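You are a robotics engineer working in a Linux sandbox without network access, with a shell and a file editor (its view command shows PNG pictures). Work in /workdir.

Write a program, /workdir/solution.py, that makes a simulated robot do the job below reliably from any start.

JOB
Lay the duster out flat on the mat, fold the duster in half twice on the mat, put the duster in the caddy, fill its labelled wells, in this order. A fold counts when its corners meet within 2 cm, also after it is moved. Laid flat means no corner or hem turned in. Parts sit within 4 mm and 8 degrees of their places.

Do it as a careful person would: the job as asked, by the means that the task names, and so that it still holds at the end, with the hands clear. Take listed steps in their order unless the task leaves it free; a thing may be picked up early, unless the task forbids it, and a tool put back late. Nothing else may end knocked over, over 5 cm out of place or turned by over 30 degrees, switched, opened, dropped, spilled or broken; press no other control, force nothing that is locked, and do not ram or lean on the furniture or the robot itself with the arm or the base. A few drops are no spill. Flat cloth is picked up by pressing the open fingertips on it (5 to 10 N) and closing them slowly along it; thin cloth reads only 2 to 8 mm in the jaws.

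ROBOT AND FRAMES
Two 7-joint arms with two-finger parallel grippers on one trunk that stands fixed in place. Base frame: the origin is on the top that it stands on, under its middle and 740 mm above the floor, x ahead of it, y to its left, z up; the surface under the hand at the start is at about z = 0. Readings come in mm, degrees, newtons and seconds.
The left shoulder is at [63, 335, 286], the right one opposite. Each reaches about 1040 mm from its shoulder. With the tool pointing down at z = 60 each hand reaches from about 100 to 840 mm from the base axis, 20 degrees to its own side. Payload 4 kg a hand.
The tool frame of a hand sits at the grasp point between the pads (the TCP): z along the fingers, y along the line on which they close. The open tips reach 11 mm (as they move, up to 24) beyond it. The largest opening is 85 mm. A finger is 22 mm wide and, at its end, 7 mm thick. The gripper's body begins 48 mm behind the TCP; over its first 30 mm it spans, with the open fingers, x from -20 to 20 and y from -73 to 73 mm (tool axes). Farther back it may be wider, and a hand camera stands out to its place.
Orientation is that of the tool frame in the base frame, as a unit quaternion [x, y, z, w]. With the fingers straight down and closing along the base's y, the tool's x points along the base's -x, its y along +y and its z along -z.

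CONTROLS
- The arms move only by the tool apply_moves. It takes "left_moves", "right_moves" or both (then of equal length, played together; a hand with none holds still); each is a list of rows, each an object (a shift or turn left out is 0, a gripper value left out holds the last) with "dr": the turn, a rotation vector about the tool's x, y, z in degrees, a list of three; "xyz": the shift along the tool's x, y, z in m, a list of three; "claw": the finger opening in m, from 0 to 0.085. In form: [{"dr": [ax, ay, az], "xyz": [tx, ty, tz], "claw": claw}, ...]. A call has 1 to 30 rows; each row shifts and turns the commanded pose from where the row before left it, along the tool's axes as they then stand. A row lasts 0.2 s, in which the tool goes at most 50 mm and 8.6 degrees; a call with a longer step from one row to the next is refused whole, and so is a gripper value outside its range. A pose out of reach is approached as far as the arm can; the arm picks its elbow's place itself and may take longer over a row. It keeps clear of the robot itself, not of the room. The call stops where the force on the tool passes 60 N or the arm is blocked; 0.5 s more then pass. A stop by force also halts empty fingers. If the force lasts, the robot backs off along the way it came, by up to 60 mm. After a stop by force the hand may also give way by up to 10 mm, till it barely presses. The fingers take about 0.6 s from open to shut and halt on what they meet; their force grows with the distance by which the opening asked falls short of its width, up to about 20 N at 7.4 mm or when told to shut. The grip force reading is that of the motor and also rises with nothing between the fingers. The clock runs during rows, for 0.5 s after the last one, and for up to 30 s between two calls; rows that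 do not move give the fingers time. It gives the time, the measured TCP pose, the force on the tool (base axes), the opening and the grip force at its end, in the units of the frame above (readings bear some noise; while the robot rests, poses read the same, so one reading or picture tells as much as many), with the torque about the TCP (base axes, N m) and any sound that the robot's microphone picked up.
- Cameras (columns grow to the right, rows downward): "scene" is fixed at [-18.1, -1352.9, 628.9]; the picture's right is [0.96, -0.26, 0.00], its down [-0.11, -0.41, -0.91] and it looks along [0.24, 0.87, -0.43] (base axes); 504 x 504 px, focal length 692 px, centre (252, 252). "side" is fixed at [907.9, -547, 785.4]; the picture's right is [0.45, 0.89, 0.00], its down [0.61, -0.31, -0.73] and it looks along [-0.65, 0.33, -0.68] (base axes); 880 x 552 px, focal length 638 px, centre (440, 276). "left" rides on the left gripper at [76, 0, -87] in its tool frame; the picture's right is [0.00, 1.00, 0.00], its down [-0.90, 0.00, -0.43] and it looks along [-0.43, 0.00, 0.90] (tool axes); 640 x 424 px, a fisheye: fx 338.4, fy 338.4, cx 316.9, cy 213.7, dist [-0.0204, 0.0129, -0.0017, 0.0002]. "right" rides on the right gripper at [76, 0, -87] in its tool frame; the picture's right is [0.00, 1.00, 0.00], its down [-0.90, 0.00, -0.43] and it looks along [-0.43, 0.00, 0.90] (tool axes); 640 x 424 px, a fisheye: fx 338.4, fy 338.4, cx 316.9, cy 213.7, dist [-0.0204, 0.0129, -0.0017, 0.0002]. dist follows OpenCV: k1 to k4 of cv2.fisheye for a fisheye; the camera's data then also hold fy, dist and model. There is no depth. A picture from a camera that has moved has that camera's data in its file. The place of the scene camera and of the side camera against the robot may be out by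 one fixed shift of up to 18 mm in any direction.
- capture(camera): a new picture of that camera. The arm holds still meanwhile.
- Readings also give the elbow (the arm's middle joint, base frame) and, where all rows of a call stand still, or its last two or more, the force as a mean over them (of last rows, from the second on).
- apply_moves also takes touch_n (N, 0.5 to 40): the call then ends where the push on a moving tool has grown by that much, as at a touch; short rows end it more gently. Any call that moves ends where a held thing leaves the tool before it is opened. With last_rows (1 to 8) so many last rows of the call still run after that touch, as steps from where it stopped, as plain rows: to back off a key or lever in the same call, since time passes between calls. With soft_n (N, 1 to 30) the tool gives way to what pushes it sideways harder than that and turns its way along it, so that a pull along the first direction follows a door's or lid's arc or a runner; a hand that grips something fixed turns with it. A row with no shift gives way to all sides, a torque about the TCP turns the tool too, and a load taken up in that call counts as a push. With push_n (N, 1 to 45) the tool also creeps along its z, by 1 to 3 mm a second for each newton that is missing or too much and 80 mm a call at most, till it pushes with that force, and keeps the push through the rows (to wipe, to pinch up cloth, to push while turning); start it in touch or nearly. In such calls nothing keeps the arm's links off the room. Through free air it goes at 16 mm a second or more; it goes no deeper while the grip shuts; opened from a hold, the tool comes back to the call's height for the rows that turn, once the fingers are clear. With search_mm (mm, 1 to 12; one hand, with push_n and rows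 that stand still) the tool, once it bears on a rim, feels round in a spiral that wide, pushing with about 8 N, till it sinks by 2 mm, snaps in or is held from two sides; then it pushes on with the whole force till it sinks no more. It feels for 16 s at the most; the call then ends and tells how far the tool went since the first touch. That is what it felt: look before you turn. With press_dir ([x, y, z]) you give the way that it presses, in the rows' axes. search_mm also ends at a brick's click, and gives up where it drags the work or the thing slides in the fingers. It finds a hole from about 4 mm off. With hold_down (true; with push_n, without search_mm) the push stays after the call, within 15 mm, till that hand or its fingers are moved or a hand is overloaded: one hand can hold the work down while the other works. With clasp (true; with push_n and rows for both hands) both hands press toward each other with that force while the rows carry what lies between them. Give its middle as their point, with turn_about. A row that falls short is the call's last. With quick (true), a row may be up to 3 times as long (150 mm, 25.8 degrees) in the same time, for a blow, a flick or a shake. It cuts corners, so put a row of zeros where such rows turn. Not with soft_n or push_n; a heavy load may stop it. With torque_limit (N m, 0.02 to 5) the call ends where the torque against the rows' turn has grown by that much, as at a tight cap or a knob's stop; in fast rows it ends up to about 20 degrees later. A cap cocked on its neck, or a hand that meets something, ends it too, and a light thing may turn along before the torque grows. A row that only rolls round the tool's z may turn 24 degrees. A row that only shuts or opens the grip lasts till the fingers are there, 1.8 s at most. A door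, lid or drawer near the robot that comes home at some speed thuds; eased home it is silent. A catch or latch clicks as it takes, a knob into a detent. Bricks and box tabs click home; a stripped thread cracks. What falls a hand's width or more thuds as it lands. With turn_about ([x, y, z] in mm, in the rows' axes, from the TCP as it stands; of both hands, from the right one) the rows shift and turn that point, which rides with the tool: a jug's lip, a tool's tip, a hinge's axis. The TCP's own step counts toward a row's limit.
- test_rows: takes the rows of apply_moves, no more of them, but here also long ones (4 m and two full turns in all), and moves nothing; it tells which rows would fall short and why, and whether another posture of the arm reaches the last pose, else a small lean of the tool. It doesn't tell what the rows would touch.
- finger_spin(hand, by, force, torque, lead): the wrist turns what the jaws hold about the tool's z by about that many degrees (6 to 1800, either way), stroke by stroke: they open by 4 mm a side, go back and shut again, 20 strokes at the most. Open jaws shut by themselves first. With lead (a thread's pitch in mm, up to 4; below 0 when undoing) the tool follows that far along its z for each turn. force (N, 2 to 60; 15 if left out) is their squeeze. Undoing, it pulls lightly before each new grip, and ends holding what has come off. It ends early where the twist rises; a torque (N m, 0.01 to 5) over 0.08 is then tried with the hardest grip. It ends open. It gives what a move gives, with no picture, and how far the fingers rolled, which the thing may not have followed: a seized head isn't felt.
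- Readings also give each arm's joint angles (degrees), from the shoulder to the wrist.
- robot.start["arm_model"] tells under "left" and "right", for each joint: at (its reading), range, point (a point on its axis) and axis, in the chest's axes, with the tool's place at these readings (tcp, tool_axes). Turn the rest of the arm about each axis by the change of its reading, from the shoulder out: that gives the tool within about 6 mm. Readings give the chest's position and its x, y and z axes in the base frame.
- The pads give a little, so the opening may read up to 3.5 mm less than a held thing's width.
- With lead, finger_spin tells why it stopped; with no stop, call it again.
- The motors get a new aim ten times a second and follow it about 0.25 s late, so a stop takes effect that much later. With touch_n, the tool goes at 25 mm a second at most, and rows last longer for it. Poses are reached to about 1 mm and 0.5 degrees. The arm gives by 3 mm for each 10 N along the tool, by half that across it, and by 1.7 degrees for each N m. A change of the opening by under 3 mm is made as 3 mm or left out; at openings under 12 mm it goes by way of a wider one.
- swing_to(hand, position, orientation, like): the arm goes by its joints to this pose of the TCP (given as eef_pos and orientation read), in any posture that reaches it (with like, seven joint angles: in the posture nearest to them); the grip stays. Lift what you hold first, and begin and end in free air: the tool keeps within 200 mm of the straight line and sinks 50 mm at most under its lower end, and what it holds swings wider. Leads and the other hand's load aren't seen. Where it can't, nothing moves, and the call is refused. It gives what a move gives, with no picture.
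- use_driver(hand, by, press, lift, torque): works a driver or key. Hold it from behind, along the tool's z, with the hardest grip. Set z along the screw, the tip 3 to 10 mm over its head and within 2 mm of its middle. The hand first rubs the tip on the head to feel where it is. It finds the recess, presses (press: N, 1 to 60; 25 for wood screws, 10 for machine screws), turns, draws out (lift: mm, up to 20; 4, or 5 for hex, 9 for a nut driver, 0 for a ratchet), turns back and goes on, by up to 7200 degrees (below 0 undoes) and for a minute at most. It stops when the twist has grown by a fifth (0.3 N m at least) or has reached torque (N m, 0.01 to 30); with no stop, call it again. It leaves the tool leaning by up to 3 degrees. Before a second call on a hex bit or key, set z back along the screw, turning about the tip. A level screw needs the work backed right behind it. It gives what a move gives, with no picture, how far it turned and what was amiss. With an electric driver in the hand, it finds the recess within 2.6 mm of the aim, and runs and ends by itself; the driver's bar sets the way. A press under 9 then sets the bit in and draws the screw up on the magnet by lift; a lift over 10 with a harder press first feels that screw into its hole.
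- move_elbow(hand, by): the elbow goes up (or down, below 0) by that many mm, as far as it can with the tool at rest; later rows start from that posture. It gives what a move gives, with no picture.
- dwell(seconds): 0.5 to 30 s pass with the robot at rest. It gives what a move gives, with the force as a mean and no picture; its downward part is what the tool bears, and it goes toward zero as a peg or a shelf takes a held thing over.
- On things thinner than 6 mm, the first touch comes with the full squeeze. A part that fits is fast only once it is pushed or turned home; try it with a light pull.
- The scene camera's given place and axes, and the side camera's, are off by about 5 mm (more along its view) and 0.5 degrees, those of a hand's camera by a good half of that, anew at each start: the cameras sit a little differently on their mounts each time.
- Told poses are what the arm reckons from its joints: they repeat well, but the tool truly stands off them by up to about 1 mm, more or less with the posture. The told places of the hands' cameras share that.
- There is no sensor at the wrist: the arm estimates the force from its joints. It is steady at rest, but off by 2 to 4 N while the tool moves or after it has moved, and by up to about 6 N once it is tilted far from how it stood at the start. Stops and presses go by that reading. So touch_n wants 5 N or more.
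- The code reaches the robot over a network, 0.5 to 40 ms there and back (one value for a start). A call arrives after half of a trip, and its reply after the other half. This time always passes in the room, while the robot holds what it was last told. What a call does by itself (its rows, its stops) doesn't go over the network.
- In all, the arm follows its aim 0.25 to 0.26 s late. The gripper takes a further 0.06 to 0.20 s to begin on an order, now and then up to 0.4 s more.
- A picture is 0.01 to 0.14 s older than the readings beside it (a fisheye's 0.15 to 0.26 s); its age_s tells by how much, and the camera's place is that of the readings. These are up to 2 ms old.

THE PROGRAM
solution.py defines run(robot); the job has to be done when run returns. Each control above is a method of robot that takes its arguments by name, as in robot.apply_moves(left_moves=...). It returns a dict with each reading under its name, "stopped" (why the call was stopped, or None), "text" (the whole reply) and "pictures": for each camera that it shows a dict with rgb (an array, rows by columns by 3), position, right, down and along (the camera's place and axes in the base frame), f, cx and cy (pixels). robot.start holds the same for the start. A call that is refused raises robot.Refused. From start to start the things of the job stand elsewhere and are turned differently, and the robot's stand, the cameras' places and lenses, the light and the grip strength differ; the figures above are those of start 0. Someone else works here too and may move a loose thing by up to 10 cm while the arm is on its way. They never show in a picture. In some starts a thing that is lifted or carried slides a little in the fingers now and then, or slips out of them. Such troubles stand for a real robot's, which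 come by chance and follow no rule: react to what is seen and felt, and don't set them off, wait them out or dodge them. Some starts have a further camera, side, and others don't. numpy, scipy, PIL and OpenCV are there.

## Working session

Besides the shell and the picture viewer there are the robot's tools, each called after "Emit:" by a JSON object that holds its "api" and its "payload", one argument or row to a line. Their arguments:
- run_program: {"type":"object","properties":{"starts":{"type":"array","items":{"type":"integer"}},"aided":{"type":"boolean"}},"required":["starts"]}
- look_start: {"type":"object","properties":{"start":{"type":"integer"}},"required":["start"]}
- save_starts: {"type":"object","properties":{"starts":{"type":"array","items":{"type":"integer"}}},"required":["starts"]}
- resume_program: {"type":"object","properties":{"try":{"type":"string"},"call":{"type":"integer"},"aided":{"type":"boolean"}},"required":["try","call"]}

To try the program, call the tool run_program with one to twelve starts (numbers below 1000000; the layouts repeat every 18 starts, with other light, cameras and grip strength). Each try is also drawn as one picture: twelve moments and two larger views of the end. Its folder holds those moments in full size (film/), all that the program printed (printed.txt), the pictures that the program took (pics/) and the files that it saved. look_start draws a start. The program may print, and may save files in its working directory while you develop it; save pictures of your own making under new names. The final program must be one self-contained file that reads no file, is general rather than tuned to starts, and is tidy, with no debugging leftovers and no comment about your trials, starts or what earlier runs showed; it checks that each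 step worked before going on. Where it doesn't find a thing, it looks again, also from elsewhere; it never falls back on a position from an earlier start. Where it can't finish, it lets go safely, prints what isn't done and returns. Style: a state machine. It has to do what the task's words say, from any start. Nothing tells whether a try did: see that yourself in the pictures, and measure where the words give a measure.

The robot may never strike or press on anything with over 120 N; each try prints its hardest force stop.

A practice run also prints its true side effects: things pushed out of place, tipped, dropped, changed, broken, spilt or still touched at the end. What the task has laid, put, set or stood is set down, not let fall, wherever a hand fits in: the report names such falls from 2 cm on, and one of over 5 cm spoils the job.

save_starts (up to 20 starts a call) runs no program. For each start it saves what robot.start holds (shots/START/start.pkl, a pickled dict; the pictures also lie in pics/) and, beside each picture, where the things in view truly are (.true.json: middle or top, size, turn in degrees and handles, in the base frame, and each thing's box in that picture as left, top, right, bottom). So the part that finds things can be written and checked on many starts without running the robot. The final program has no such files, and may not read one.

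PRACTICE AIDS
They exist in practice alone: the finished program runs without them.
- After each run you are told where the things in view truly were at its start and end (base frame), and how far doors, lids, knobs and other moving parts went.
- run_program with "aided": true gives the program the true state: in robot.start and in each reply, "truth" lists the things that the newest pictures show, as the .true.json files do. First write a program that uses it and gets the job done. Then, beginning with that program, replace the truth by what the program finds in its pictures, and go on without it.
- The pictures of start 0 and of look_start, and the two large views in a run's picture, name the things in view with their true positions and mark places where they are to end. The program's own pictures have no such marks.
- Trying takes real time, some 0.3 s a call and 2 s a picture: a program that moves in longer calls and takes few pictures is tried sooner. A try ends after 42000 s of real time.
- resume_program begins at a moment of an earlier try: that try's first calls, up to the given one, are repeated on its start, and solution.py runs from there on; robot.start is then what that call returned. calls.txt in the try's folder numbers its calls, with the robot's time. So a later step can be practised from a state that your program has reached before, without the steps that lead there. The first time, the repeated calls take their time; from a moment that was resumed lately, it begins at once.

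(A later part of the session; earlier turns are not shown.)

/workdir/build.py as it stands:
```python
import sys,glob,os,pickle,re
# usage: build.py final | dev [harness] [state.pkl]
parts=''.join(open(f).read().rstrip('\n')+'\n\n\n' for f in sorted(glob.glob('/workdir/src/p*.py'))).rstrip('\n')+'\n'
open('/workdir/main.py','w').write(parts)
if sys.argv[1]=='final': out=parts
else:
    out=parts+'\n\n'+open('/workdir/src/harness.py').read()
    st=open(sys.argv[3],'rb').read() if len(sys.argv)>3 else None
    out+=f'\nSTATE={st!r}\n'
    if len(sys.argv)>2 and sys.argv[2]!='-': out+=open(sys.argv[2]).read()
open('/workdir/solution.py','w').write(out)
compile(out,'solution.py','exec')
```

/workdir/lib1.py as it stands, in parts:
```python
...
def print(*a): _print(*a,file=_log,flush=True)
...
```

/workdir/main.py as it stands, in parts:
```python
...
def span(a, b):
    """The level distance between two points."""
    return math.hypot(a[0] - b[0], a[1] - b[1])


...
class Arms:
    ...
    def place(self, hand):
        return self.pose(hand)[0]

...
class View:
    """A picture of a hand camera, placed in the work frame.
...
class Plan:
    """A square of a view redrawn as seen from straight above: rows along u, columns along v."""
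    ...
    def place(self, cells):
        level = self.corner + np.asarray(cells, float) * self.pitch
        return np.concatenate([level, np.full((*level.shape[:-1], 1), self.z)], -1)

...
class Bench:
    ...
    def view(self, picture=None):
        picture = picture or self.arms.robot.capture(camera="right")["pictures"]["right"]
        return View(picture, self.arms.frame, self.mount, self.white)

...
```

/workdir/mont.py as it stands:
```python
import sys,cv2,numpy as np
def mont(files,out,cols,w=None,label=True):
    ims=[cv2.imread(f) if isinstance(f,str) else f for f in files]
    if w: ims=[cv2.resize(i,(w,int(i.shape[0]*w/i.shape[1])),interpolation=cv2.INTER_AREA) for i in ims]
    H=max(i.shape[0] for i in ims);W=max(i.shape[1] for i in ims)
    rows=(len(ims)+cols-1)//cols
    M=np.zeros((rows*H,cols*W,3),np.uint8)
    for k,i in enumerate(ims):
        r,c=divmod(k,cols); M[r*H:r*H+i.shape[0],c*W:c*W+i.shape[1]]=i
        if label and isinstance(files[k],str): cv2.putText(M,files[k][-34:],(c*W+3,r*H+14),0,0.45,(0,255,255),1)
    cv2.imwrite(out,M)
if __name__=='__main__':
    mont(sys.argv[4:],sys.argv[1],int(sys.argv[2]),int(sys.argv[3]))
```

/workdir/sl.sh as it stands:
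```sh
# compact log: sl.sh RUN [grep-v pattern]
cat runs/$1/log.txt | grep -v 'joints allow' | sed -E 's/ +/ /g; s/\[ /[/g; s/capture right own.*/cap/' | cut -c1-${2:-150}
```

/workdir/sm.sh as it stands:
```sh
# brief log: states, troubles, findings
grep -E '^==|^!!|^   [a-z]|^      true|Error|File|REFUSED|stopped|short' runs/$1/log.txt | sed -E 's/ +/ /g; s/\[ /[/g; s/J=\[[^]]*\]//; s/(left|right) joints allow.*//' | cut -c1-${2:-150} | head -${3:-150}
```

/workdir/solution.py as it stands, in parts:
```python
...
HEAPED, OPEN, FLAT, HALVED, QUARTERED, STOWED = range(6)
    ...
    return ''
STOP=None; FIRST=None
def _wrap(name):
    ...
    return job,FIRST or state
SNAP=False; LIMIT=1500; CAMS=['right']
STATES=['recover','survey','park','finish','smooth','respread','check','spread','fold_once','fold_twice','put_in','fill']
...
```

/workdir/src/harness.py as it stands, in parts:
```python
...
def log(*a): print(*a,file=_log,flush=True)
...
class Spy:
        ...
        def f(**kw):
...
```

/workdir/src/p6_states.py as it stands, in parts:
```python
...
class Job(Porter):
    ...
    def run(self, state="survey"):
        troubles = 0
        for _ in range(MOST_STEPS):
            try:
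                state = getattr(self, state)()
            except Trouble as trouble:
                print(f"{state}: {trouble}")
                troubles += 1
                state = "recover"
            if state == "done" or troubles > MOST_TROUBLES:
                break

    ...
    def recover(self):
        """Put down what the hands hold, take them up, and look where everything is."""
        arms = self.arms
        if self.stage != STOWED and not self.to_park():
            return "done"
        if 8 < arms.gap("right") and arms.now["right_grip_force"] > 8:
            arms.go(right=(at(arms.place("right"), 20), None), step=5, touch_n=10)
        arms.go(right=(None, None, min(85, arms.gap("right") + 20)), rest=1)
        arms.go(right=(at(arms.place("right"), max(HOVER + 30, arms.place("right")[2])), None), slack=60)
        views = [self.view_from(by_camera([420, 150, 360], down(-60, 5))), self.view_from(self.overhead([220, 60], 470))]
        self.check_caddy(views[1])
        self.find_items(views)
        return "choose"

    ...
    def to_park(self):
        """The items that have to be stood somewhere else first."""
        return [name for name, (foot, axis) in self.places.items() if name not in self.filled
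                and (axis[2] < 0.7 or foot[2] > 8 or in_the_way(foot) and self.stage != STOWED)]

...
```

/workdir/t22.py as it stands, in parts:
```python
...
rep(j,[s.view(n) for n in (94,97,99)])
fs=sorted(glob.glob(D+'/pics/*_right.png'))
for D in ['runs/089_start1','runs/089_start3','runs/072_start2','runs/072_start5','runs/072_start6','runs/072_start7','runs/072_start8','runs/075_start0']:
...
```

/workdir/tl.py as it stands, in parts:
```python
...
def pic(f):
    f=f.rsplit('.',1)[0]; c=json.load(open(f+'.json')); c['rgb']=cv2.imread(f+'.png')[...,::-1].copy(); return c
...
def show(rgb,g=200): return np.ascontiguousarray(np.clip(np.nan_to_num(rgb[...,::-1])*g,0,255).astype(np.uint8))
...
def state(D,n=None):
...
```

Emit:
{"api": "resume_program", "payload": {
  "try": "091_start1",
  "call": 81,
  "aided": true
}}

```text
start 1: the program ran to its end; ended at 160 s after 10 calls; force stops 0; side effects: none; picture: runs/092_start1/film.png
truly, at the start (base frame, mm): duster middle [382.0, -490.0, 17.0], its own corners [[236.0, -496.0, 12.0], [374.0, -643.0, 5.0], [495.0, -536.0, 5.0], [372.0, -345.0, 5.0]], 35% lying open; mat top [110.0, -103.0, 2.0], turned 45.0 degrees; caddy top [380.0, -489.0, 4.0], turned 42.0 degrees; caddy middle [409.0, -463.0, 13.0], turned -48.0 degrees; tool oil dropper middle [330.0, -268.0, 54.0], turned 175.0 degrees; polish tin middle [479.0, -222.0, 23.0], turned -167.0 degrees; grease stick middle [225.0, -404.0, 40.0], turned 19.0 degrees; round brush middle [272.0, -333.0, 53.0], turned -34.0 degrees; spark plug socket middle [641.0, -623.0, 32.0], turned -66.0 degrees; deep twenty-four socket middle [585.0, -682.0, 33.0], turned -57.0 degrees; drive adaptor middle [705.0, -565.0, 20.0], turned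 -58.0 degrees; short thirty-two socket middle [524.0, -744.0, 19.0], turned 151.0 degrees; tall socket extension middle [639.0, -740.0, 63.0], turned -75.0 degrees; deep twenty-seven socket middle [699.0, -679.0, 33.0], turned -60.0 degrees; short twenty-four socket middle [756.0, -619.0, 19.0], turned 175.0 degrees; deep eighteen socket middle [576.0, -797.0, 33.0], turned 165.0 degrees
truly, at the end (base frame, mm): duster middle [382.0, -490.0, 17.0], its own corners [[236.0, -496.0, 12.0], [374.0, -643.0, 5.0], [495.0, -536.0, 5.0], [372.0, -345.0, 5.0]], 35% lying open; mat top [110.0, -103.0, 2.0], turned 45.0 degrees; caddy top [380.0, -489.0, 4.0], turned 42.0 degrees; caddy middle [409.0, -463.0, 13.0], turned -48.0 degrees; tool oil dropper middle [668.0, -283.0, 54.0], turned -177.0 degrees; polish tin middle [713.0, -332.0, 23.0], turned -161.0 degrees; grease stick middle [555.0, -148.0, 15.0], turned -86.0 degrees; round brush middle [584.0, -220.0, 14.0], turned -70.0 degrees; drive adaptor middle [705.0, -565.0, 20.0], turned -58.0 degrees; spark plug socket middle [641.0, -623.0, 32.0], turned -66.0 degrees; short twenty-four socket middle [756.0, -619.0, 19.0], turned 175.0 degrees; deep twenty-seven socket middle [699.0, -679.0, 33.0], turned -60.0 degrees
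```

```bash
cd /workdir && sh sm.sh $(ls runs | tail -1) 130 90
```

```text
== recover after call 91 rt=35 cpu=1
```

```bash
cd /workdir; ls runs | tail -3; sh sl.sh 092_start1 160 | tail -25; cat runs/092_start1/printed.txt | head
```

```text
090_start1
091_start1
092_start1
#82 t=144.7 ap r [399.5 346.2 76.1] F=[0.6 0. 2.3] gap=0.0 J=[30 54 26 68 -24 63 -58] 
 own [[367, -189, 12], [569, -195, 5], [578, -34, 5], [356, 14, 5]] D 298/298 open 0.35 top 55.0
#83 t=146.2 ap r [354.4 290.5 77.1] F=[-2.1 1.5 2. ] gap=0.0 J=[34 46 26 86 -23 53 -57] 
#84 t=147.4 ap r [355.6 291.5 170.1] F=[-2.1 -0.1 -1.1] gap=0.0 J=[35 40 28 79 -19 66 -60] 
#85 t=149.0 ap r [460.1 354.8 93.9] F=[-2.3 -1. 2.5] gap=0.0 J=[22 57 21 55 -18 70 -39] 
#86 t=150.5 ap r [436.9 286. 94.8] F=[-0.3 -0.1 0.6] gap=0.0 J=[23 48 22 76 -19 60 -34] 
#87 t=151.4 ap r [436.8 287.9 169.3] F=[-0.8 -1.4 0.7] gap=0.0 J=[24 43 23 70 -17 70 -36] 
#88 t=153.0 ap r [525.2 357.2 96.3] F=[0.6 0.7 2.1] gap=0.0 J=[14 64 19 39 -17 79 -28] 
#89 t=154.7 ap r [513.4 287.2 94.6] F=[-2. 0.7 2.3] gap=0.0 J=[15 54 20 63 -18 66 -21] 
#90 t=155.6 ap r [513.4 287.9 169.9] F=[-0.8 -0.1 0.3] gap=0.0 J=[15 49 21 58 -16 75 -22] 
#91 t=160.1 dw l [-42.4 279.6 330.4] F=[0.1 0. 0.1] gap=85.1 J=[38 -1 -5 103 0 78 0] 
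#91 t=160.1 dw r [513.6 288.3 169.8] F=[-0.6 0.4 1.3] gap=0.0 J=[15 49 21 57 -16 76 -22] 
== recover after call 91 rt=35 cpu=1
```

```bash
cd /workdir && python - <<'E'
p='src/p6_states.py'; s=open(p).read()
s=s.replace('''                state = "recover"
''','''                state = "recover" if state in ("park", "fill", "recover") else "done"
''')
s=s.replace('''        if self.stage != STOWED and not self.to_park():
            return "done"
''','')
open(p,'w').write(s)
E
python build.py dev - runs/092_start1/state_091_recover.pkl; sed -i 's/^STOP=None/STOP="spread"/' solution.py
```

```text
(no output)
```

Emit:
{"api": "resume_program", "payload": {
  "try": "092_start1",
  "call": 91,
  "aided": true
}}

```text
start 1: the program ran to its end; ended at 242 s after 36 calls; force stops 0; side effects: none; picture: runs/093_start1/film.png
truly, at the start (base frame, mm): duster middle [382.0, -490.0, 17.0], its own corners [[236.0, -496.0, 12.0], [374.0, -643.0, 5.0], [495.0, -536.0, 5.0], [372.0, -345.0, 5.0]], 35% lying open; mat top [110.0, -103.0, 2.0], turned 45.0 degrees; caddy top [380.0, -489.0, 4.0], turned 42.0 degrees; caddy middle [409.0, -463.0, 13.0], turned -48.0 degrees; tool oil dropper middle [330.0, -268.0, 54.0], turned 175.0 degrees; polish tin middle [479.0, -222.0, 23.0], turned -167.0 degrees; grease stick middle [225.0, -404.0, 40.0], turned 19.0 degrees; round brush middle [272.0, -333.0, 53.0], turned -34.0 degrees; spark plug socket middle [641.0, -623.0, 32.0], turned -66.0 degrees; deep twenty-four socket middle [585.0, -682.0, 33.0], turned -57.0 degrees; drive adaptor middle [705.0, -565.0, 20.0], turned -58.0 degrees; short thirty-two socket middle [524.0, -744.0, 19.0], turned 151.0 degrees; tall socket extension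 middle [639.0, -740.0, 63.0], turned -75.0 degrees; deep twenty-seven socket middle [699.0, -679.0, 33.0], turned -60.0 degrees; short twenty-four socket middle [756.0, -619.0, 19.0], turned 175.0 degrees; deep eighteen socket middle [576.0, -797.0, 33.0], turned 165.0 degrees
truly, at the end (base frame, mm): duster middle [382.0, -490.0, 17.0], its own corners [[236.0, -496.0, 12.0], [374.0, -643.0, 5.0], [495.0, -536.0, 5.0], [372.0, -345.0, 5.0]], 35% lying open; mat top [110.0, -103.0, 2.0], turned 45.0 degrees; caddy top [380.0, -489.0, 4.0], turned 42.0 degrees; caddy middle [409.0, -463.0, 13.0], turned -48.0 degrees; tool oil dropper middle [668.0, -283.0, 54.0], turned -177.0 degrees; polish tin middle [713.0, -332.0, 23.0], turned -161.0 degrees; grease stick middle [578.0, -129.0, 40.0], turned 137.0 degrees; round brush middle [661.0, -215.0, 53.0], turned 138.0 degrees; drive adaptor middle [705.0, -565.0, 20.0], turned -58.0 degrees; spark plug socket middle [641.0, -623.0, 32.0], turned -66.0 degrees; short twenty-four socket middle [756.0, -619.0, 19.0], turned 175.0 degrees
```

```bash
cd /workdir && sh sm.sh $(ls runs | tail -1) 130 90
```

```text
== recover after call 91 rt=14 cpu=1
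 true caddy [466. -43.1 13. ] tilt 0
 true tool oil dropper [521.8 267.3 54. ] tilt 0
 true polish tin [588.3 264.5 23. ] tilt 0
 true grease stick [346.5 282.8 15. ] tilt 89
 true round brush [417.9 252.4 14. ] tilt 90
 standing 52 [588.8 266.2 0. ] 0 0.54
 lying 52 [575.2 243. 26. ] 52 0.63
 standing 30 [361.4 316.9 0. ] 0 0.17
 lying 30 [373.2 314. 15. ] -131 0.75
 standing 26 [482.6 -44.2 48. ] 0 0.25
 lying 26 [442.1 302. 13. ] -116 0.79
 standing 35 [523.1 267.9 0. ] 0 0.39
 lying 35 [585.6 314. 17.5] -144 0.26
== park after call 100 rt=29 cpu=3
 lying 30 [375. 313.1 15. ] -133 0.62
 held 30 [-39.9 0. 33.8] was [-37.9 0. 32.6] tilt 1.1
 true grease stick [348.6 311.8 58. ] tilt 1
 held 30 [-38.8 0. 33.1] was [-37.9 0. 32.6] tilt -0.6
== park after call 112 rt=54 cpu=4
 true grease stick [349.3 312.5 40. ] tilt 0
 lying 26 [442. 302.7 13. ] -116 0.72
 held 26 [-50.4 0. 46.9] was [-51.3 0. 47. ] tilt -0.6
 true round brush [468.1 311.1 71. ] tilt 1
 held 26 [-51.2 0. 46.8] was [-51.3 0. 47. ] tilt -0.6
== spread after call 127 rt=87 cpu=6
== end rt=87
```

```bash
cd /workdir && python build.py dev && sed -i 's/^SNAP=False/SNAP=True/' solution.py
```

```text
(no output)
```

Emit:
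{"api": "run_program", "payload": {
  "starts": [0,1,2,5,6,7],
  "aided": true
}}

```text
start 0: the program ran to its end; ended at 357 s after 205 calls; force stops 0; side effects: none; picture: runs/094_start0/film.png
truly, at the start (base frame, mm): duster middle [408.0, -481.0, 17.0], its own corners [[263.0, -501.0, 12.0], [415.0, -634.0, 5.0], [525.0, -516.0, 5.0], [384.0, -338.0, 5.0]], 34% lying open; mat top [110.0, -103.0, 2.0], turned 45.0 degrees; caddy top [406.0, -480.0, 4.0], turned 48.0 degrees; caddy middle [432.0, -451.0, 13.0], turned -42.0 degrees; tool oil dropper middle [211.0, -404.0, 54.0], turned 60.0 degrees; polish tin middle [324.0, -250.0, 24.0], turned -98.0 degrees; grease stick middle [433.0, -179.0, 40.0], turned -55.0 degrees; round brush middle [311.0, -349.0, 53.0], turned -49.0 degrees; deep twenty-four socket middle [585.0, -682.0, 33.0], turned -57.0 degrees; spark plug socket middle [641.0, -623.0, 32.0], turned -66.0 degrees; short thirty-two socket middle [524.0, -744.0, 19.0], turned 151.0 degrees; tall socket extension middle [639.0, -740.0, 63.0], turned -75.0 degrees; deep eighteen socket middle [576.0, -797.0, 33.0], turned 165.0 degrees; drive adaptor middle [705.0, -565.0, 20.0], turned -58.0 degrees; deep twenty-seven socket middle [699.0, -679.0, 33.0], turned -60.0 degrees; short twenty-four socket middle [756.0, -619.0, 19.0], turned 175.0 degrees
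truly, at the end (base frame, mm): duster middle [413.0, -480.0, 9.0], its own corners [[287.0, -473.0, 7.0], [295.0, -481.0, 8.0], [298.0, -480.0, 11.0], [297.0, -473.0, 5.0]], 26% lying open; mat top [110.0, -103.0, 2.0], turned 45.0 degrees; caddy top [406.0, -480.0, 4.0], turned 47.0 degrees; caddy middle [432.0, -451.0, 13.0], turned -43.0 degrees; tool oil dropper middle [450.0, -304.0, 58.0], turned -109.0 degrees; polish tin middle [496.0, -346.0, 27.0], turned -88.0 degrees; grease stick middle [542.0, -387.0, 44.0], turned -84.0 degrees; round brush middle [579.0, -424.0, 57.0], turned -101.0 degrees; drive adaptor middle [705.0, -565.0, 20.0], turned -58.0 degrees; spark plug socket middle [641.0, -623.0, 32.0], turned -66.0 degrees; deep twenty-four socket middle [585.0, -682.0, 33.0], turned -57.0 degrees; short twenty-four socket middle [756.0, -619.0, 19.0], turned 175.0 degrees; deep twenty-seven socket middle [699.0, -679.0, 33.0], turned -60.0 degrees; tall socket extension middle [639.0, -740.0, 63.0], turned -75.0 degrees; short thirty-two socket middle [524.0, -744.0, 19.0], turned 151.0 degrees; deep eighteen socket middle [576.0, -797.0, 33.0], turned 165.0 degrees

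start 1: the program ran to its end; ended at 210 s after 108 calls; force stops 0; side effects: none; picture: runs/094_start1/film.png
truly, at the start (base frame, mm): duster middle [382.0, -490.0, 17.0], its own corners [[236.0, -496.0, 12.0], [374.0, -643.0, 5.0], [495.0, -536.0, 5.0], [372.0, -345.0, 5.0]], 35% lying open; mat top [110.0, -103.0, 2.0], turned 45.0 degrees; caddy top [380.0, -489.0, 4.0], turned 42.0 degrees; caddy middle [409.0, -463.0, 13.0], turned -48.0 degrees; tool oil dropper middle [330.0, -268.0, 54.0], turned 175.0 degrees; polish tin middle [479.0, -222.0, 23.0], turned -167.0 degrees; grease stick middle [225.0, -404.0, 40.0], turned 19.0 degrees; round brush middle [272.0, -333.0, 53.0], turned -34.0 degrees; spark plug socket middle [641.0, -623.0, 32.0], turned -66.0 degrees; deep twenty-four socket middle [585.0, -682.0, 33.0], turned -57.0 degrees; drive adaptor middle [705.0, -565.0, 20.0], turned -58.0 degrees; short thirty-two socket middle [524.0, -744.0, 19.0], turned 151.0 degrees; tall socket extension middle [639.0, -740.0, 63.0], turned -75.0 degrees; deep twenty-seven socket middle [699.0, -679.0, 33.0], turned -60.0 degrees; short twenty-four socket middle [756.0, -619.0, 19.0], turned 175.0 degrees; deep eighteen socket middle [576.0, -797.0, 33.0], turned 165.0 degrees
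truly, at the end (base frame, mm): duster middle [199.0, -142.0, 3.0], its own corners [[-57.0, -128.0, 4.0], [211.0, -341.0, 2.0], [440.0, -153.0, 1.0], [202.0, 107.0, 3.0]], 97% lying open; mat top [110.0, -103.0, 2.0], turned 45.0 degrees; caddy top [380.0, -489.0, 4.0], turned 42.0 degrees; caddy middle [409.0, -463.0, 13.0], turned -48.0 degrees; tool oil dropper middle [662.0, -214.0, 54.0], turned 160.0 degrees; polish tin middle [671.0, -304.0, 23.0], turned -166.0 degrees; grease stick middle [542.0, -165.0, 40.0], turned -71.0 degrees; round brush middle [611.0, -164.0, 53.0], turned -48.0 degrees
park: a move was stopped: stopped in row 12 (right hand): the held thing left the tool; the commanded pose is now the measured one
smooth: the duster does not lie flat

start 2: the program ran to its end; ended at 333 s after 187 calls; force stops 0; side effects: none; picture: runs/094_start2/film.png
truly, at the start (base frame, mm): duster middle [370.0, -532.0, 17.0], its own corners [[224.0, -544.0, 12.0], [368.0, -685.0, 5.0], [484.0, -574.0, 5.0], [354.0, -388.0, 5.0]], 35% lying open; mat top [110.0, -103.0, 2.0], turned 45.0 degrees; caddy top [368.0, -531.0, 4.0], turned 44.0 degrees; caddy middle [395.0, -504.0, 13.0], turned -46.0 degrees; tool oil dropper middle [241.0, -413.0, 54.0], turned 10.0 degrees; polish tin middle [388.0, -253.0, 23.0], turned 132.0 degrees; grease stick middle [215.0, -357.0, 40.0], turned 127.0 degrees; round brush middle [288.0, -325.0, 53.0], turned -67.0 degrees; deep twenty-four socket middle [584.0, -682.0, 33.0], turned -57.0 degrees; spark plug socket middle [641.0, -624.0, 32.0], turned -66.0 degrees; short thirty-two socket middle [524.0, -744.0, 19.0], turned 151.0 degrees; tall socket extension middle [638.0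, -740.0, 63.0], turned -75.0 degrees; drive adaptor middle [705.0, -565.0, 20.0], turned -58.0 degrees; deep twenty-seven socket middle [698.0, -679.0, 33.0], turned -60.0 degrees; deep eighteen socket middle [576.0, -797.0, 33.0], turned 165.0 degrees; short twenty-four socket middle [756.0, -619.0, 19.0], turned 175.0 degrees
truly, at the end (base frame, mm): duster middle [372.0, -532.0, 10.0], its own corners [[252.0, -528.0, 7.0], [247.0, -524.0, 7.0], [254.0, -535.0, 12.0], [261.0, -528.0, 5.0]], 26% lying open; mat top [110.0, -103.0, 2.0], turned 45.0 degrees; caddy top [367.0, -531.0, 4.0], turned 44.0 degrees; caddy middle [395.0, -504.0, 13.0], turned -46.0 degrees; tool oil dropper middle [421.0, -359.0, 58.0], turned -3.0 degrees; polish tin middle [465.0, -404.0, 27.0], turned 115.0 degrees; grease stick middle [507.0, -449.0, 44.0], turned -117.0 degrees; round brush middle [544.0, -484.0, 57.0], turned -106.0 degrees; spark plug socket middle [641.0, -624.0, 32.0], turned -66.0 degrees; drive adaptor middle [705.0, -565.0, 20.0], turned -58.0 degrees; deep twenty-four socket middle [584.0, -682.0, 33.0], turned -57.0 degrees; deep twenty-seven socket middle [698.0, -679.0, 33.0], turned -60.0 degrees; short twenty-four socket middle [756.0, -619.0, 19.0], turned 175.0 degrees; tall socket extension middle [638.0, -740.0, 63.0], turned -75.0 degrees; short thirty-two socket middle [524.0, -744.0, 19.0], turned 151.0 degrees; deep eighteen socket middle [576.0, -797.0, 33.0], turned 165.0 degrees

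start 5: the program ran to its end; ended at 477 s after 270 calls; force stops 0; side effects: none; picture: runs/094_start5/film.png
truly, at the start (base frame, mm): duster middle [466.0, -448.0, 17.0], its own corners [[320.0, -467.0, 12.0], [471.0, -601.0, 5.0], [582.0, -484.0, 5.0], [443.0, -305.0, 5.0]], 35% lying open; mat top [110.0, -103.0, 2.0], turned 45.0 degrees; caddy top [463.0, -447.0, 4.0], turned 47.0 degrees; caddy middle [490.0, -419.0, 13.0], turned -43.0 degrees; tool oil dropper middle [228.0, -455.0, 54.0], turned -172.0 degrees; polish tin middle [323.0, -252.0, 24.0], turned -44.0 degrees; grease stick middle [263.0, -380.0, 40.0], turned 171.0 degrees; round brush middle [295.0, -304.0, 53.0], turned -50.0 degrees; deep twenty-four socket middle [584.0, -682.0, 33.0], turned -57.0 degrees; spark plug socket middle [641.0, -624.0, 32.0], turned -66.0 degrees; short thirty-two socket middle [524.0, -744.0, 19.0], turned 151.0 degrees; tall socket extension middle [638.0, -740.0, 63.0], turned -75.0 degrees; drive adaptor middle [705.0, -565.0, 20.0], turned -58.0 degrees; deep eighteen socket middle [576.0, -797.0, 33.0], turned 165.0 degrees; deep twenty-seven socket middle [698.0, -679.0, 33.0], turned -60.0 degrees; short twenty-four socket middle [756.0, -619.0, 19.0], turned 175.0 degrees
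truly, at the end (base frame, mm): duster middle [472.0, -445.0, 8.0], its own corners [[345.0, -432.0, 7.0], [347.0, -435.0, 8.0], [360.0, -446.0, 12.0], [353.0, -436.0, 5.0]], 26% lying open; mat top [110.0, -103.0, 2.0], turned 45.0 degrees; caddy top [464.0, -447.0, 4.0], turned 47.0 degrees; caddy middle [490.0, -419.0, 13.0], turned -43.0 degrees; tool oil dropper middle [509.0, -273.0, 58.0], turned 168.0 degrees; polish tin middle [555.0, -316.0, 27.0], turned -24.0 degrees; grease stick middle [599.0, -357.0, 44.0], turned 129.0 degrees; round brush middle [638.0, -392.0, 57.0], turned -102.0 degrees; drive adaptor middle [705.0, -565.0, 20.0], turned -58.0 degrees; spark plug socket middle [641.0, -624.0, 32.0], turned -66.0 degrees; short twenty-four socket middle [756.0, -619.0, 19.0], turned 175.0 degrees; deep twenty-seven socket middle [698.0, -679.0, 33.0], turned -60.0 degrees; deep twenty-four socket middle [584.0, -682.0, 33.0], turned -57.0 degrees; tall socket extension middle [638.0, -740.0, 63.0], turned -75.0 degrees; short thirty-two socket middle [524.0, -744.0, 19.0], turned 151.0 degrees; deep eighteen socket middle [576.0, -797.0, 33.0], turned 165.0 degrees

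start 6: the program ran to its end; ended at 361 s after 195 calls; force stops 0; side effects: none; picture: runs/094_start6/film.png
truly, at the start (base frame, mm): duster middle [397.0, -514.0, 17.0], its own corners [[255.0, -551.0, 12.0], [421.0, -664.0, 5.0], [517.0, -535.0, 5.0], [356.0, -374.0, 5.0]], 35% lying open; mat top [110.0, -103.0, 2.0], turned 45.0 degrees; caddy top [394.0, -513.0, 4.0], turned 54.0 degrees; caddy middle [417.0, -481.0, 13.0], turned -36.0 degrees; tool oil dropper middle [256.0, -383.0, 54.0], turned 10.0 degrees; polish tin middle [415.0, -163.0, 24.0], turned 163.0 degrees; grease stick middle [164.0, -302.0, 42.0], turned 2.0 degrees; round brush middle [323.0, -303.0, 53.0], turned -28.0 degrees; deep twenty-four socket middle [584.0, -682.0, 33.0], turned -57.0 degrees; short thirty-two socket middle [524.0, -744.0, 19.0], turned 151.0 degrees; tall socket extension middle [638.0, -740.0, 63.0], turned -75.0 degrees; spark plug socket middle [641.0, -624.0, 32.0], turned -66.0 degrees; deep eighteen socket middle [576.0, -797.0, 33.0], turned 165.0 degrees; deep twenty-seven socket middle [698.0, -679.0, 33.0], turned -60.0 degrees; drive adaptor middle [705.0, -565.0, 20.0], turned -58.0 degrees; short twenty-four socket middle [756.0, -619.0, 19.0], turned 175.0 degrees
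truly, at the end (base frame, mm): duster middle [401.0, -510.0, 8.0], its own corners [[274.0, -518.0, 8.0], [278.0, -516.0, 10.0], [290.0, -518.0, 11.0], [282.0, -516.0, 5.0]], 26% lying open; mat top [110.0, -103.0, 2.0], turned 45.0 degrees; caddy top [395.0, -513.0, 4.0], turned 54.0 degrees; caddy middle [418.0, -482.0, 13.0], turned -36.0 degrees; tool oil dropper middle [419.0, -334.0, 58.0], turned -10.0 degrees; polish tin middle [471.0, -372.0, 27.0], turned 149.0 degrees; grease stick middle [520.0, -406.0, 44.0], turned 76.0 degrees; round brush middle [561.0, -436.0, 57.0], turned -42.0 degrees; drive adaptor middle [705.0, -565.0, 20.0], turned -58.0 degrees; spark plug socket middle [641.0, -624.0, 32.0], turned -66.0 degrees; deep twenty-four socket middle [584.0, -682.0, 33.0], turned -57.0 degrees; short twenty-four socket middle [756.0, -619.0, 19.0], turned 175.0 degrees; deep twenty-seven socket middle [698.0, -679.0, 33.0], turned -60.0 degrees; tall socket extension middle [638.0, -740.0, 63.0], turned -75.0 degrees; short thirty-two socket middle [524.0, -744.0, 19.0], turned 151.0 degrees; deep eighteen socket middle [576.0, -797.0, 33.0], turned 165.0 degrees

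start 7: the program ran to its end; ended at 399 s after 227 calls; force stops 0; side effects: none; picture: runs/094_start7/film.png
truly, at the start (base frame, mm): duster middle [437.0, -494.0, 17.0], its own corners [[291.0, -505.0, 12.0], [434.0, -647.0, 5.0], [551.0, -537.0, 5.0], [423.0, -349.0, 5.0]], 35% lying open; mat top [110.0, -103.0, 2.0], turned 45.0 degrees; caddy top [435.0, -493.0, 4.0], turned 44.0 degrees; caddy middle [463.0, -466.0, 13.0], turned -46.0 degrees; tool oil dropper middle [218.0, -432.0, 54.0], turned 139.0 degrees; polish tin middle [372.0, -196.0, 24.0], turned -146.0 degrees; grease stick middle [393.0, -261.0, 40.0], turned 37.0 degrees; round brush middle [272.0, -324.0, 53.0], turned -59.0 degrees; deep twenty-four socket middle [584.0, -682.0, 33.0], turned -57.0 degrees; spark plug socket middle [641.0, -624.0, 32.0], turned -66.0 degrees; short thirty-two socket middle [524.0, -744.0, 19.0], turned 151.0 degrees
truly, at the end (base frame, mm): duster middle [445.0, -491.0, 8.0], its own corners [[319.0, -473.0, 7.0], [326.0, -478.0, 9.0], [335.0, -489.0, 12.0], [325.0, -474.0, 5.0]], 26% lying open; mat top [110.0, -103.0, 2.0], turned 45.0 degrees; caddy top [435.0, -493.0, 4.0], turned 44.0 degrees; caddy middle [463.0, -466.0, 13.0], turned -46.0 degrees; tool oil dropper middle [489.0, -321.0, 58.0], turned -31.0 degrees; polish tin middle [533.0, -365.0, 27.0], turned 164.0 degrees; grease stick middle [575.0, -410.0, 44.0], turned -2.0 degrees; round brush middle [610.0, -447.0, 57.0], turned -91.0 degrees; drive adaptor middle [705.0, -565.0, 20.0], turned -58.0 degrees; spark plug socket middle [641.0, -624.0, 32.0], turned -66.0 degrees; short twenty-four socket middle [756.0, -619.0, 19.0], turned 175.0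 degrees; deep twenty-four socket middle [584.0, -682.0, 33.0], turned -57.0 degrees; deep twenty-seven socket middle [698.0, -679.0, 33.0], turned -60.0 degrees; tall socket extension middle [638.0, -740.0, 63.0], turned -75.0 degrees; short thirty-two socket middle [524.0, -744.0, 19.0], turned 151.0 degrees; deep eighteen socket middle [576.0, -797.0, 33.0], turned 165.0 degrees
```

```bash
cd /workdir && cp -r src keep/src_094 && cat > sc.sh <<'E'
# cloth summary: last own-corner reading before each cloth finding / state
for r in "$@"; do echo "--- $r"; awk '/own \[\[/{sub(/.*own /,""); o=$0} /^   cloth \[/{gsub(/ +/," "); print "   saw" substr($0,7); print "   own " o} /^==/{if($2!="park"&&$2!="fill")print $2,$5,$6} /^!!/{print}' runs/$r/log.txt | sed -E 's/, /,/g; s/\[ /[/g; s/ open.*//; s/area.*blunt/b/' | cut -c1-170; done
E
sh sc.sh 094_start0 094_start1 094_start2 094_start5 094_start6 094_start7
```

```text
--- 094_start0
survey 0 rt=0
spread 64 rt=117
   saw [[-88,-107],[246,-123],[271,231],[-75,233]] sides [334. 354.9 345.8 340.8] b [14.9 17. 15.6 14.1]
   own [[-92,-112,3],[244,-125,3],[268,231,1],[-82,232,3]] D 497/497
smooth 78 rt=359
   saw [[-98,-134],[250,-128],[260,225],[-90,216]] sides [348.5 353.5 349.7 350.5] b [12.7 15.6 17. 15.6]
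   own [[-101,-135,8],[247,-130,3],[258,226,1],[-95,218,3]] D 509/509
   saw [[-96,-136],[260,-131],[261,223],[-90,215]] sides [356. 354.1 351. 351.4] b [15.6 15.6 17. 14.1]
   own [[-100,-138,5],[260,-132,1],[260,224,1],[-96,216,4]] D 510/510
fold_once 88 rt=408
   saw [[-100,47],[264,51],[272,226],[-92,223]] sides [363.6 176. 364.3 176.2] b [14.1 26.9 12.7 12.7]
   own [[-104,45,4],[258,45,3],[267,52,1],[-92,52,3]] D 371/371
fold_twice 99 rt=498
   saw [[-4,61],[174,49],[170,237],[7,239]] sides [178.6 188.9 163.8 178.3] b [15.5 12.7 15.5 12.7]
   own [[-8,58,5],[-4,60,6],[-7,65,7],[4,66,3]] D 14/14
put_in 117 rt=706
   saw [[391,-134],[574,-149],[571,34],[405,40]] sides [183.8 183. 166.3 174.7] b [14.1 13.4 15.5 26.2]
   own [[387,-136,7],[397,-137,8],[399,-134,11],[393,-130,5]] D 12/13
end  
--- 094_start1
survey 0 rt=0
!! TROUBLE a move was stopped: stopped in row 12 (right hand): the held thing left the tool; the commanded pose is now the measured one
recover 21 rt=42
spread 65 rt=115
   saw [[-91,-107],[249,-87],[272,228],[-76,229]] sides [340.7 316. 347.6 336.9] b [12.7 25.5 14.9 13.5]
   own [[-94,-110,3],[226,-63,3],[270,229,1],[-81,230,4]] D 497/497
smooth 81 rt=384
   saw [[-94,-133],[256,-135],[271,175],[-74,209]] sides [349.5 310.3 347.1 342.5] b [14.9 24.8 15.6 14.2]
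   own [[-98,-134,3],[235,-110,3],[270,175,1],[-78,210,3]] D 481/481
   saw [[-91,-135],[262,-95],[256,223],[-80,210]] sides [355.5 318.1 336.2 344.9] b [14.2 33.2 18.4 15.6]
   own [[-95,-134,4],[233,-76,3],[257,226,1],[-84,213,3]] D 503/503
   saw [[-85,-145],[270,-127],[282,187],[-70,204]] sides [355.5 313.7 352.9 349.3] b [13.5 29.7 17. 16.3]
   own [[-88,-146,4],[245,-103,1],[281,188,1],[-76,204,3]] D 498/498
   saw [[-86,-135],[267,-88],[261,228],[-67,205]] sides [356.5 316.4 329. 340.2] b [15.5 33.2 16.3 16.3]
   own [[-91,-136,3],[238,-69,3],[260,228,2],[-73,206,3]] D 505/505
   saw [[-97,-134],[259,-122],[269,198],[-79,213]] sides [356.7 319.5 348.5 347.7] b [13.5 25.5 16.3 14.9]
   own [[-100,-136,4],[240,-97,2],[269,198,1],[-83,214,3]] D 498/498
!! TROUBLE the duster does not lie flat
end  
--- 094_start2
survey 0 rt=0
spread 60 rt=108
   saw [[-91,-110],[245,-116],[261,237],[-92,210]] sides [336.3 354.1 354.7 320.4] b [15.6 15.6 15.6 17. ]
   own [[-95,-112,3],[244,-118,3],[261,238,1],[-81,219,3]] D 499/499
smooth 74 rt=295
   saw [[-93,-134],[252,-127],[262,223],[-91,219]] sides [345.5 349.9 352.5 353. ] b [14.1 15.6 19.8 15.6]
   own [[-97,-135,3],[252,-129,2],[260,225,1],[-96,221,3]] D 507/507
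   saw [[-95,-133],[259,-131],[262,222],[-94,222]] sides [354. 352.5 355.1 354.5] b [14.1 17. 19.8 17. ]
   own [[-100,-134,3],[258,-132,1],[260,223,1],[-100,223,5]] D 507/507
fold_once 84 rt=336
   saw [[-102,46],[256,43],[273,224],[-95,224]] sides [358.4 182.2 367.7 178.4] b [14.1 25.5 12.7 12.7]
   own [[-105,45,5],[255,43,3],[262,53,1],[-98,54,3]] D 367/367
fold_twice 94 rt=434
   saw [[7,48],[187,40],[189,213],[16,223]] sides [180.4 173.2 173.3 175.4] b [14.9 14.1 16.3 22.7]
   own [[6,49,5],[4,47,6],[13,48,10],[14,57,3]] D 14/14
put_in 112 rt=695
   saw [[399,-199],[582,-208],[583,-38],[405,-26]] sides [183.9 170.6 178.6 172.9] b [21.2 15.6 17. 22.6]
   own [[401,-200,7],[395,-201,7],[407,-204,12],[407,-194,5]] D 15/15
end  
--- 094_start5
survey 0 rt=0
spread 60 rt=112
   saw [[-88,-109],[246,-123],[269,231],[-77,235]] sides [334.5 355. 346.2 344. ] b [15.6 18.4 17. 13.5]
   own [[-92,-112,3],[245,-124,3],[268,233,1],[-81,235,3]] D 498/498
smooth 75 rt=315
   saw [[-94,-134],[251,-128],[259,225],[-90,220]] sides [345.2 353.2 348.4 353.1] b [14.1 15.6 18.4 15.6]
   own [[-98,-134,3],[251,-129,3],[259,228,1],[-94,221,3]] D 508/508
   saw [[-96,-133],[256,-129],[258,225],[-97,222]] sides [352.4 354.7 355.3 354.7] b [14.1 17. 18.4 14.1]
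   own [[-99,-134,3],[258,-132,1],[260,226,1],[-100,223,4]] D 508/508
fold_once 85 rt=362
   saw [[-101,46],[257,43],[272,223],[-92,224]] sides [358.3 181.5 364.4 177.9] b [14.1 25.5 14.1 13.4]
   own [[-101,46,5],[258,42,3],[266,49,1],[-95,54,3]] D 367/367
fold_twice 95 rt=506
   saw [[4,45],[186,33],[188,222],[10,219]] sides [182.8 189.4 178.3 173.7] b [19.8 13.4 17. 28.3]
   own [[4,47,5],[3,45,7],[6,58,8],[14,51,3]] D 13/13
put_in 113 rt=775
   saw [[402,-65],[587,-82],[590,101],[418,108]] sides [185.9 183. 172.4 173.4] b [18.4 13.5 17. 24.8]
   own [[399,-66,7],[402,-67,8],[419,-66,12],[407,-64,5]] D 21/21
end  
--- 094_start6
survey 0 rt=0
spread 62 rt=113
   saw [[-93,-107],[246,-112],[258,243],[-95,214]] sides [339. 354.7 354.1 321.4] b [14.9 17. 17. 24. ]
   own [[-98,-110,3],[244,-115,3],[256,242,1],[-82,225,3]] D 499/499
smooth 76 rt=377
   saw [[-100,-112],[254,-129],[268,222],[-84,241]] sides [353.9 351.7 352.3 354. ] b [12.7 17. 18.4 12.7]
   own [[-101,-114,8],[255,-133,1],[269,222,1],[-85,239,6]] D 504/504
   saw [[-93,-123],[260,-131],[263,222],[-91,223]] sides [353.1 353.1 354.3 346. ] b [12.7 14.1 15.6 14.1]
   own [[-95,-124,9],[260,-134,1],[264,221,1],[-94,223,5]] D 503/503
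   saw [[-91,-131],[262,-129],[262,223],[-92,221]] sides [353. 352. 353.4 352.4] b [13.4 18.4 17. 14.1]
   own [[-95,-132,5],[260,-134,1],[262,221,1],[-95,222,5]] D 503/503
fold_once 91 rt=441
   saw [[-101,47],[258,45],[272,225],[-94,225]] sides [359.4 180. 366. 178.1] b [15.6 24. 14.8 14.1]
   own [[-101,46,7],[259,44,2],[264,53,1],[-95,55,3]] D 365/365
fold_twice 101 rt=545
   saw [[0,61],[177,36],[193,224],[9,234]] sides [179.6 188.5 184. 172.9] b [20.6 12.7 15.6 17. ]
   own [[-1,57,5],[-4,64,6],[1,75,8],[8,64,3]] D 18/18
put_in 120 rt=761
   saw [[412,-176],[592,-166],[576,12],[403,-1]] sides [180.3 178.8 173.1 175. ] b [12. 15.5 17. 21.3]
   own [[409,-177,8],[410,-174,10],[421,-166,11],[413,-171,5]] D 16/16
end  
--- 094_start7
survey 0 rt=0
spread 62 rt=115
   saw [[-92,-108],[245,-119],[263,235],[-82,231]] sides [337.3 354.7 344.8 339.5] b [15.5 17.7 17.7 14.1]
   own [[-95,-111,3],[245,-120,3],[260,238,1],[-88,230,3]] D 498/498
smooth 76 rt=341
   saw [[-94,-135],[253,-123],[260,228],[-91,216]] sides [347.5 350.6 350.7 351.4] b [9.9 15.6 18.4 14.1]
   own [[-96,-136,3],[252,-126,2],[260,228,1],[-96,216,3]] D 509/509
   saw [[-101,-134],[254,-132],[260,222],[-95,222]] sides [355.2 353.1 354.5 356.4] b [12.7 17. 18.4 14.2]
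   own [[-103,-132,3],[256,-133,1],[260,224,1],[-99,223,3]] D 508/508
fold_once 87 rt=394
   saw [[-101,46],[260,49],[272,226],[-91,223]] sides [361.4 177.7 363.1 177.2] b [15.6 26.9 14.2 18.4]
   own [[-103,46,5],[257,45,2],[265,53,1],[-94,50,3]] D 368/368
fold_twice 97 rt=545
   saw [[-8,63],[175,47],[174,237],[-5,237]] sides [183.7 189.7 179.2 173.8] b [14.1 12.7 17. 24. ]
   own [[-12,63,5],[-2,66,6],[-5,71,9],[-2,66,3]] D 11/12
put_in 115 rt=763
   saw [[413,-114],[596,-144],[610,37],[440,59]] sides [185. 180.9 170.6 175.1] b [13.6 11.4 16.4 21.4]
   own [[409,-114,7],[418,-112,9],[432,-114,12],[414,-110,5]] D 23/23
end  
```

```bash
cd /workdir && for r in 094_start7 094_start5; do awk '/== put_in/{f=1} /== fill/{f=0} f' runs/$r/log.txt | grep -v -E 'joints allow|true' | sed -E 's/ +/ /g; s/\[ /[/g; s/, /,/g; s/J=\[[^]]*\]//; s/ open.*//' | cut -c1-140; done; awk '/== spread/{f=1} /== smooth/{f=0} f' runs/094_start1/log.txt | grep -v -E 'joints allow|true' | sed -E 's/ +/ /g; s/\[ /[/g; s/, /,/g; s/J=\[[^]]*\]//; s/ open.*//' | cut -c1-140; ls runs/094_start1/pics | tail -14 | tr '\n' ' '
```

```text
== put_in after call 115 rt=763 cpu=9
#116 t=244.5 ap r [416.8 30.5 197.1] F=[-3.7 1.1 -0.5] gap=85.2  
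#117 t=247.6 sw r [416.8 30.3 197.3] F=[-2. -1.3 0.1] gap=85.2  
#118 capture right own [[-12,63,5],[-2,66,6],[-5,71,9],[-2,66,3]] D 11/12
#119 t=250.3 ap r [167.2 142.9 35.2] F=[-2.8 -0.2 1.4] gap=48.4  
#120 t=253.4 ap r [143.3 142.9 28.7] F=[0.4 -1.6 6.2] gap=7.2  
 own [[-21,64,5],[-12,67,6],[-12,73,8],[-11,67,3]] D 12/12
#121 t=260.0 ap r [586.6 -47.4 43.2] F=[-1.7 -1.1 1.1] gap=3.6  
 own [[409,-114,7],[418,-112,9],[433,-114,12],[415,-111,5]] D 24/25
#122 t=261.1 ap r [585.8 -47.9 43.4] F=[-1. 0.1 0.3] gap=24.8  
 own [[409,-114,7],[418,-112,9],[432,-114,12],[414,-110,5]] D 23/23
#123 t=262.1 ap r [602. -48.2 123.9] F=[0.1 -0.9 -1.3] gap=24.8  
#124 t=263.8 ap r [506.1 -60.5 227.7] F=[-1.8 -0.3 -0.9] gap=85.2  
#125 capture right own [[409,-114,7],[418,-112,9],[432,-114,12],[414,-110,5]] D 23/23
 cloth [[413,-114],[596,-144],[610,37],[440,59]] sides [185. 180.9 170.6 175.1] area 0.242 blunt [13.6 11.4 16.4 21.4]
== put_in after call 113 rt=775 cpu=10
#114 t=243.4 ap r [398.6 76.9 197.8] F=[-0.7 0.7 1.7] gap=85.2  
#115 t=246.2 sw r [398.3 76.7 196.9] F=[0.6 -2. -1.9] gap=85.2  
#116 capture right own [[4,47,5],[3,45,7],[6,58,8],[14,51,3]] D 13/13
#117 t=248.7 ap r [183. 126.6 35.8] F=[0.1 -0.4 -0.7] gap=48.4  
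#118 t=251.8 ap r [158.7 126.6 30.9] F=[1.5 0.5 6.8] gap=6.8  
 own [[-5,49,5],[-6,47,7],[2,59,8],[5,53,3]] D 14/14
#119 t=257.7 ap r [573.3 9.9 43.5] F=[1.1 1.2 0.2] gap=6.0  
 own [[400,-67,7],[404,-67,8],[420,-65,11],[408,-63,5]] D 21/21
#120 t=259.0 ap r [573.3 10. 43.6] F=[0.9 1.5 0.4] gap=24.8  
 own [[399,-66,7],[402,-67,8],[419,-66,12],[407,-64,5]] D 21/21
#121 t=259.9 ap r [588.9 10. 123.9] F=[2.1 0.1 -1.2] gap=24.8  
 own [[399,-66,7],[402,-67,8],[419,-66,12],[407,-64,5]] D 21/21
#122 t=262.3 ap r [491.4 -7.7 229.2] F=[0.1 -0.5 -1.1] gap=85.2  
#123 capture right own [[399,-66,7],[402,-67,8],[419,-66,12],[407,-64,5]] D 21/21
 cloth [[402,-65],[587,-82],[590,101],[418,108]] sides [185.9 183. 172.4 173.4] area 0.246 blunt [18.4 13.5 17. 24.8]
== spread after call 65 rt=115 cpu=11
#66 t=110.0 ap r [388.6 -66.3 197.9] F=[-1.7 0.1 -0.3] gap=85.1  
#67 capture right own [[367,-189,12],[569,-195,5],[578,-34,5],[356,14,5]] D 298/298
 cloth_tip [360.8 15.6 8. ]
 cloth_tip [367.2 -187.1 8. ]
#68 t=112.2 sw r [388.9 -66. 198. ] F=[-0.7 0.4 -1.1] gap=85.1  
#69 t=114.0 ap r [386.6 -165.6 33.4] F=[-0.5 0.1 2.6] gap=23.9  
 own [[369,-190,9],[569,-195,5],[578,-34,5],[356,14,5]] D 298/298
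#70 t=121.8 ap r [387.9 -165.3 30.9] F=[-1.8 -0.2 6.9] gap=3.0  
 own [[361,-177,5],[569,-195,5],[578,-34,5],[356,14,5]] D 298/298
#71 t=125.5 ap l [367.8 -10.7 33.5] F=[-1.3 -0.4 0.2] gap=38.4  
 own [[361,-177,5],[569,-195,5],[578,-34,5],[356,16,5]] D 299/299
#72 t=133.4 ap l [368.9 -11.4 31.3] F=[-0.4 1.4 7.2] gap=6.1  
 own [[361,-177,5],[569,-195,5],[578,-34,5],[360,-4,4]] D 283/283
#73 t=134.5 ap l [366.6 -10.4 97.8] F=[0.6 1.6 -0.5] gap=2.3  
#73 t=134.5 ap r [386.6 -165.3 104.4] F=[-2.4 0.4 0.2] gap=2.7  
 own [[359,-168,70],[569,-196,5],[578,-34,5],[354,-4,59]] D 289/294
#74 t=139.0 ap l [317.3 210.7 423.7] F=[-1.6 0.8 -0.3] gap=2.3  
#74 t=139.0 ap r [327.8 -66. 419.7] F=[-1.7 0.1 2.7] gap=2.7  
 own [[310,-78,376],[339,-106,97],[334,240,77],[315,221,384]] D 347/438
#75 t=142.7 ap l [88.6 205. 172.2] F=[0.4 -0.6 -0.4] gap=2.3  
#75 t=142.7 ap r [90.7 -72.1 169.6] F=[-0.4 -0.4 3. ] gap=2.7  
 own [[76,-101,134],[294,-40,1],[360,227,1],[76,217,135]] D 434/454
#76 t=145.5 ap l [-63.8 193.2 36.1] F=[1. 0.1 1.9] gap=2.3  
#76 t=145.5 ap r [-65.3 -86.5 37.8] F=[-0.9 0.5 0.8] gap=2.7  
 own [[-83,-111,3],[226,-63,3],[270,229,1],[-74,210,6]] D 490/490
#77 t=146.8 ap l [-63.8 193.2 36. ] F=[0.6 0.4 0.6] gap=35.3  
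#77 t=146.8 ap r [-65.2 -86.5 37.8] F=[-0.9 0.9 0.5] gap=35.0  
 own [[-94,-110,3],[226,-63,3],[270,229,1],[-78,221,4]] D 497/497
#78 t=147.9 ap l [-53. 202.2 156.9] F=[-1.3 0.7 -2.1] gap=35.3  
#78 t=147.9 ap r [-54.7 -91.6 158.4] F=[-3. -0.8 0.7] gap=35.0  
 own [[-94,-110,3],[226,-63,3],[270,229,1],[-81,230,4]] D 497/497
#79 t=150.8 ap l [-70.6 268.3 299.5] F=[-1.3 -1. -1.4] gap=85.1  
#79 t=150.8 ap r [88.3 -9.5 376.8] F=[-0.3 -0.8 0.6] gap=84.7  
#80 capture right own [[-94,-110,3],[226,-63,3],[270,229,1],[-81,230,4]] D 497/497
#81 t=152.5 sw l [-70.7 268.3 299.6] F=[-0.9 -0.9 -1.2] gap=85.1  
 cloth [[-91,-107],[249,-87],[272,228],[-76,229]] sides [340.7 316. 347.6 336.9] area 0.903 blunt [12.7 25.5 14.9 13.5]
108_right.json 108_right.png 114_right.json 114_right.png 120_right.json 120_right.png 126_right.json 126_right.png 132_right.json 132_right.png 133_side.json 133_side.png 134_right.json 134_right.png 
```

```bash
cd /workdir && cat > t23.py <<'E'
from tl import *
out=[]
D='runs/094_start1'; s=state(D,81)
fs=sorted(glob.glob(D+'/pics/*_right.png')); print([f[-13:-10] for f in fs[-10:]])
for i in (-7,-6):
    v=View(pic(fs[i]),s.frame,s.mount,s.white); out.append(show(Plan(v,[215,-70,0],100,4,0.5).rgb,260))
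for D,n in (('runs/094_start7',115),('runs/094_start5',113)):
    s=state(D,n); ids=[int(f[-13:-10]) for f in sorted(glob.glob(D+'/pics/*_right.png'))]
    got=[]
    for i in ids:
        v=s.view(i)
        if abs(v.place[2]-300)<6 and span(v.place,[105,135])<10: a=v
        if abs(v.place[2]-330)<6 and span(v.place,s.caddy.place(0,40))<10: b=v
    out.append(show(Plan(a,[95,140,0],130,8,0.65).rgb,260)); out.append(show(Plan(b,s.caddy.middle,130,8,0.65).rgb,260))
mont(out,'a.png',3)
E
python t23.py
```

```text
['075', '078', '084', '101', '108', '114', '120', '126', '132', '134']
```

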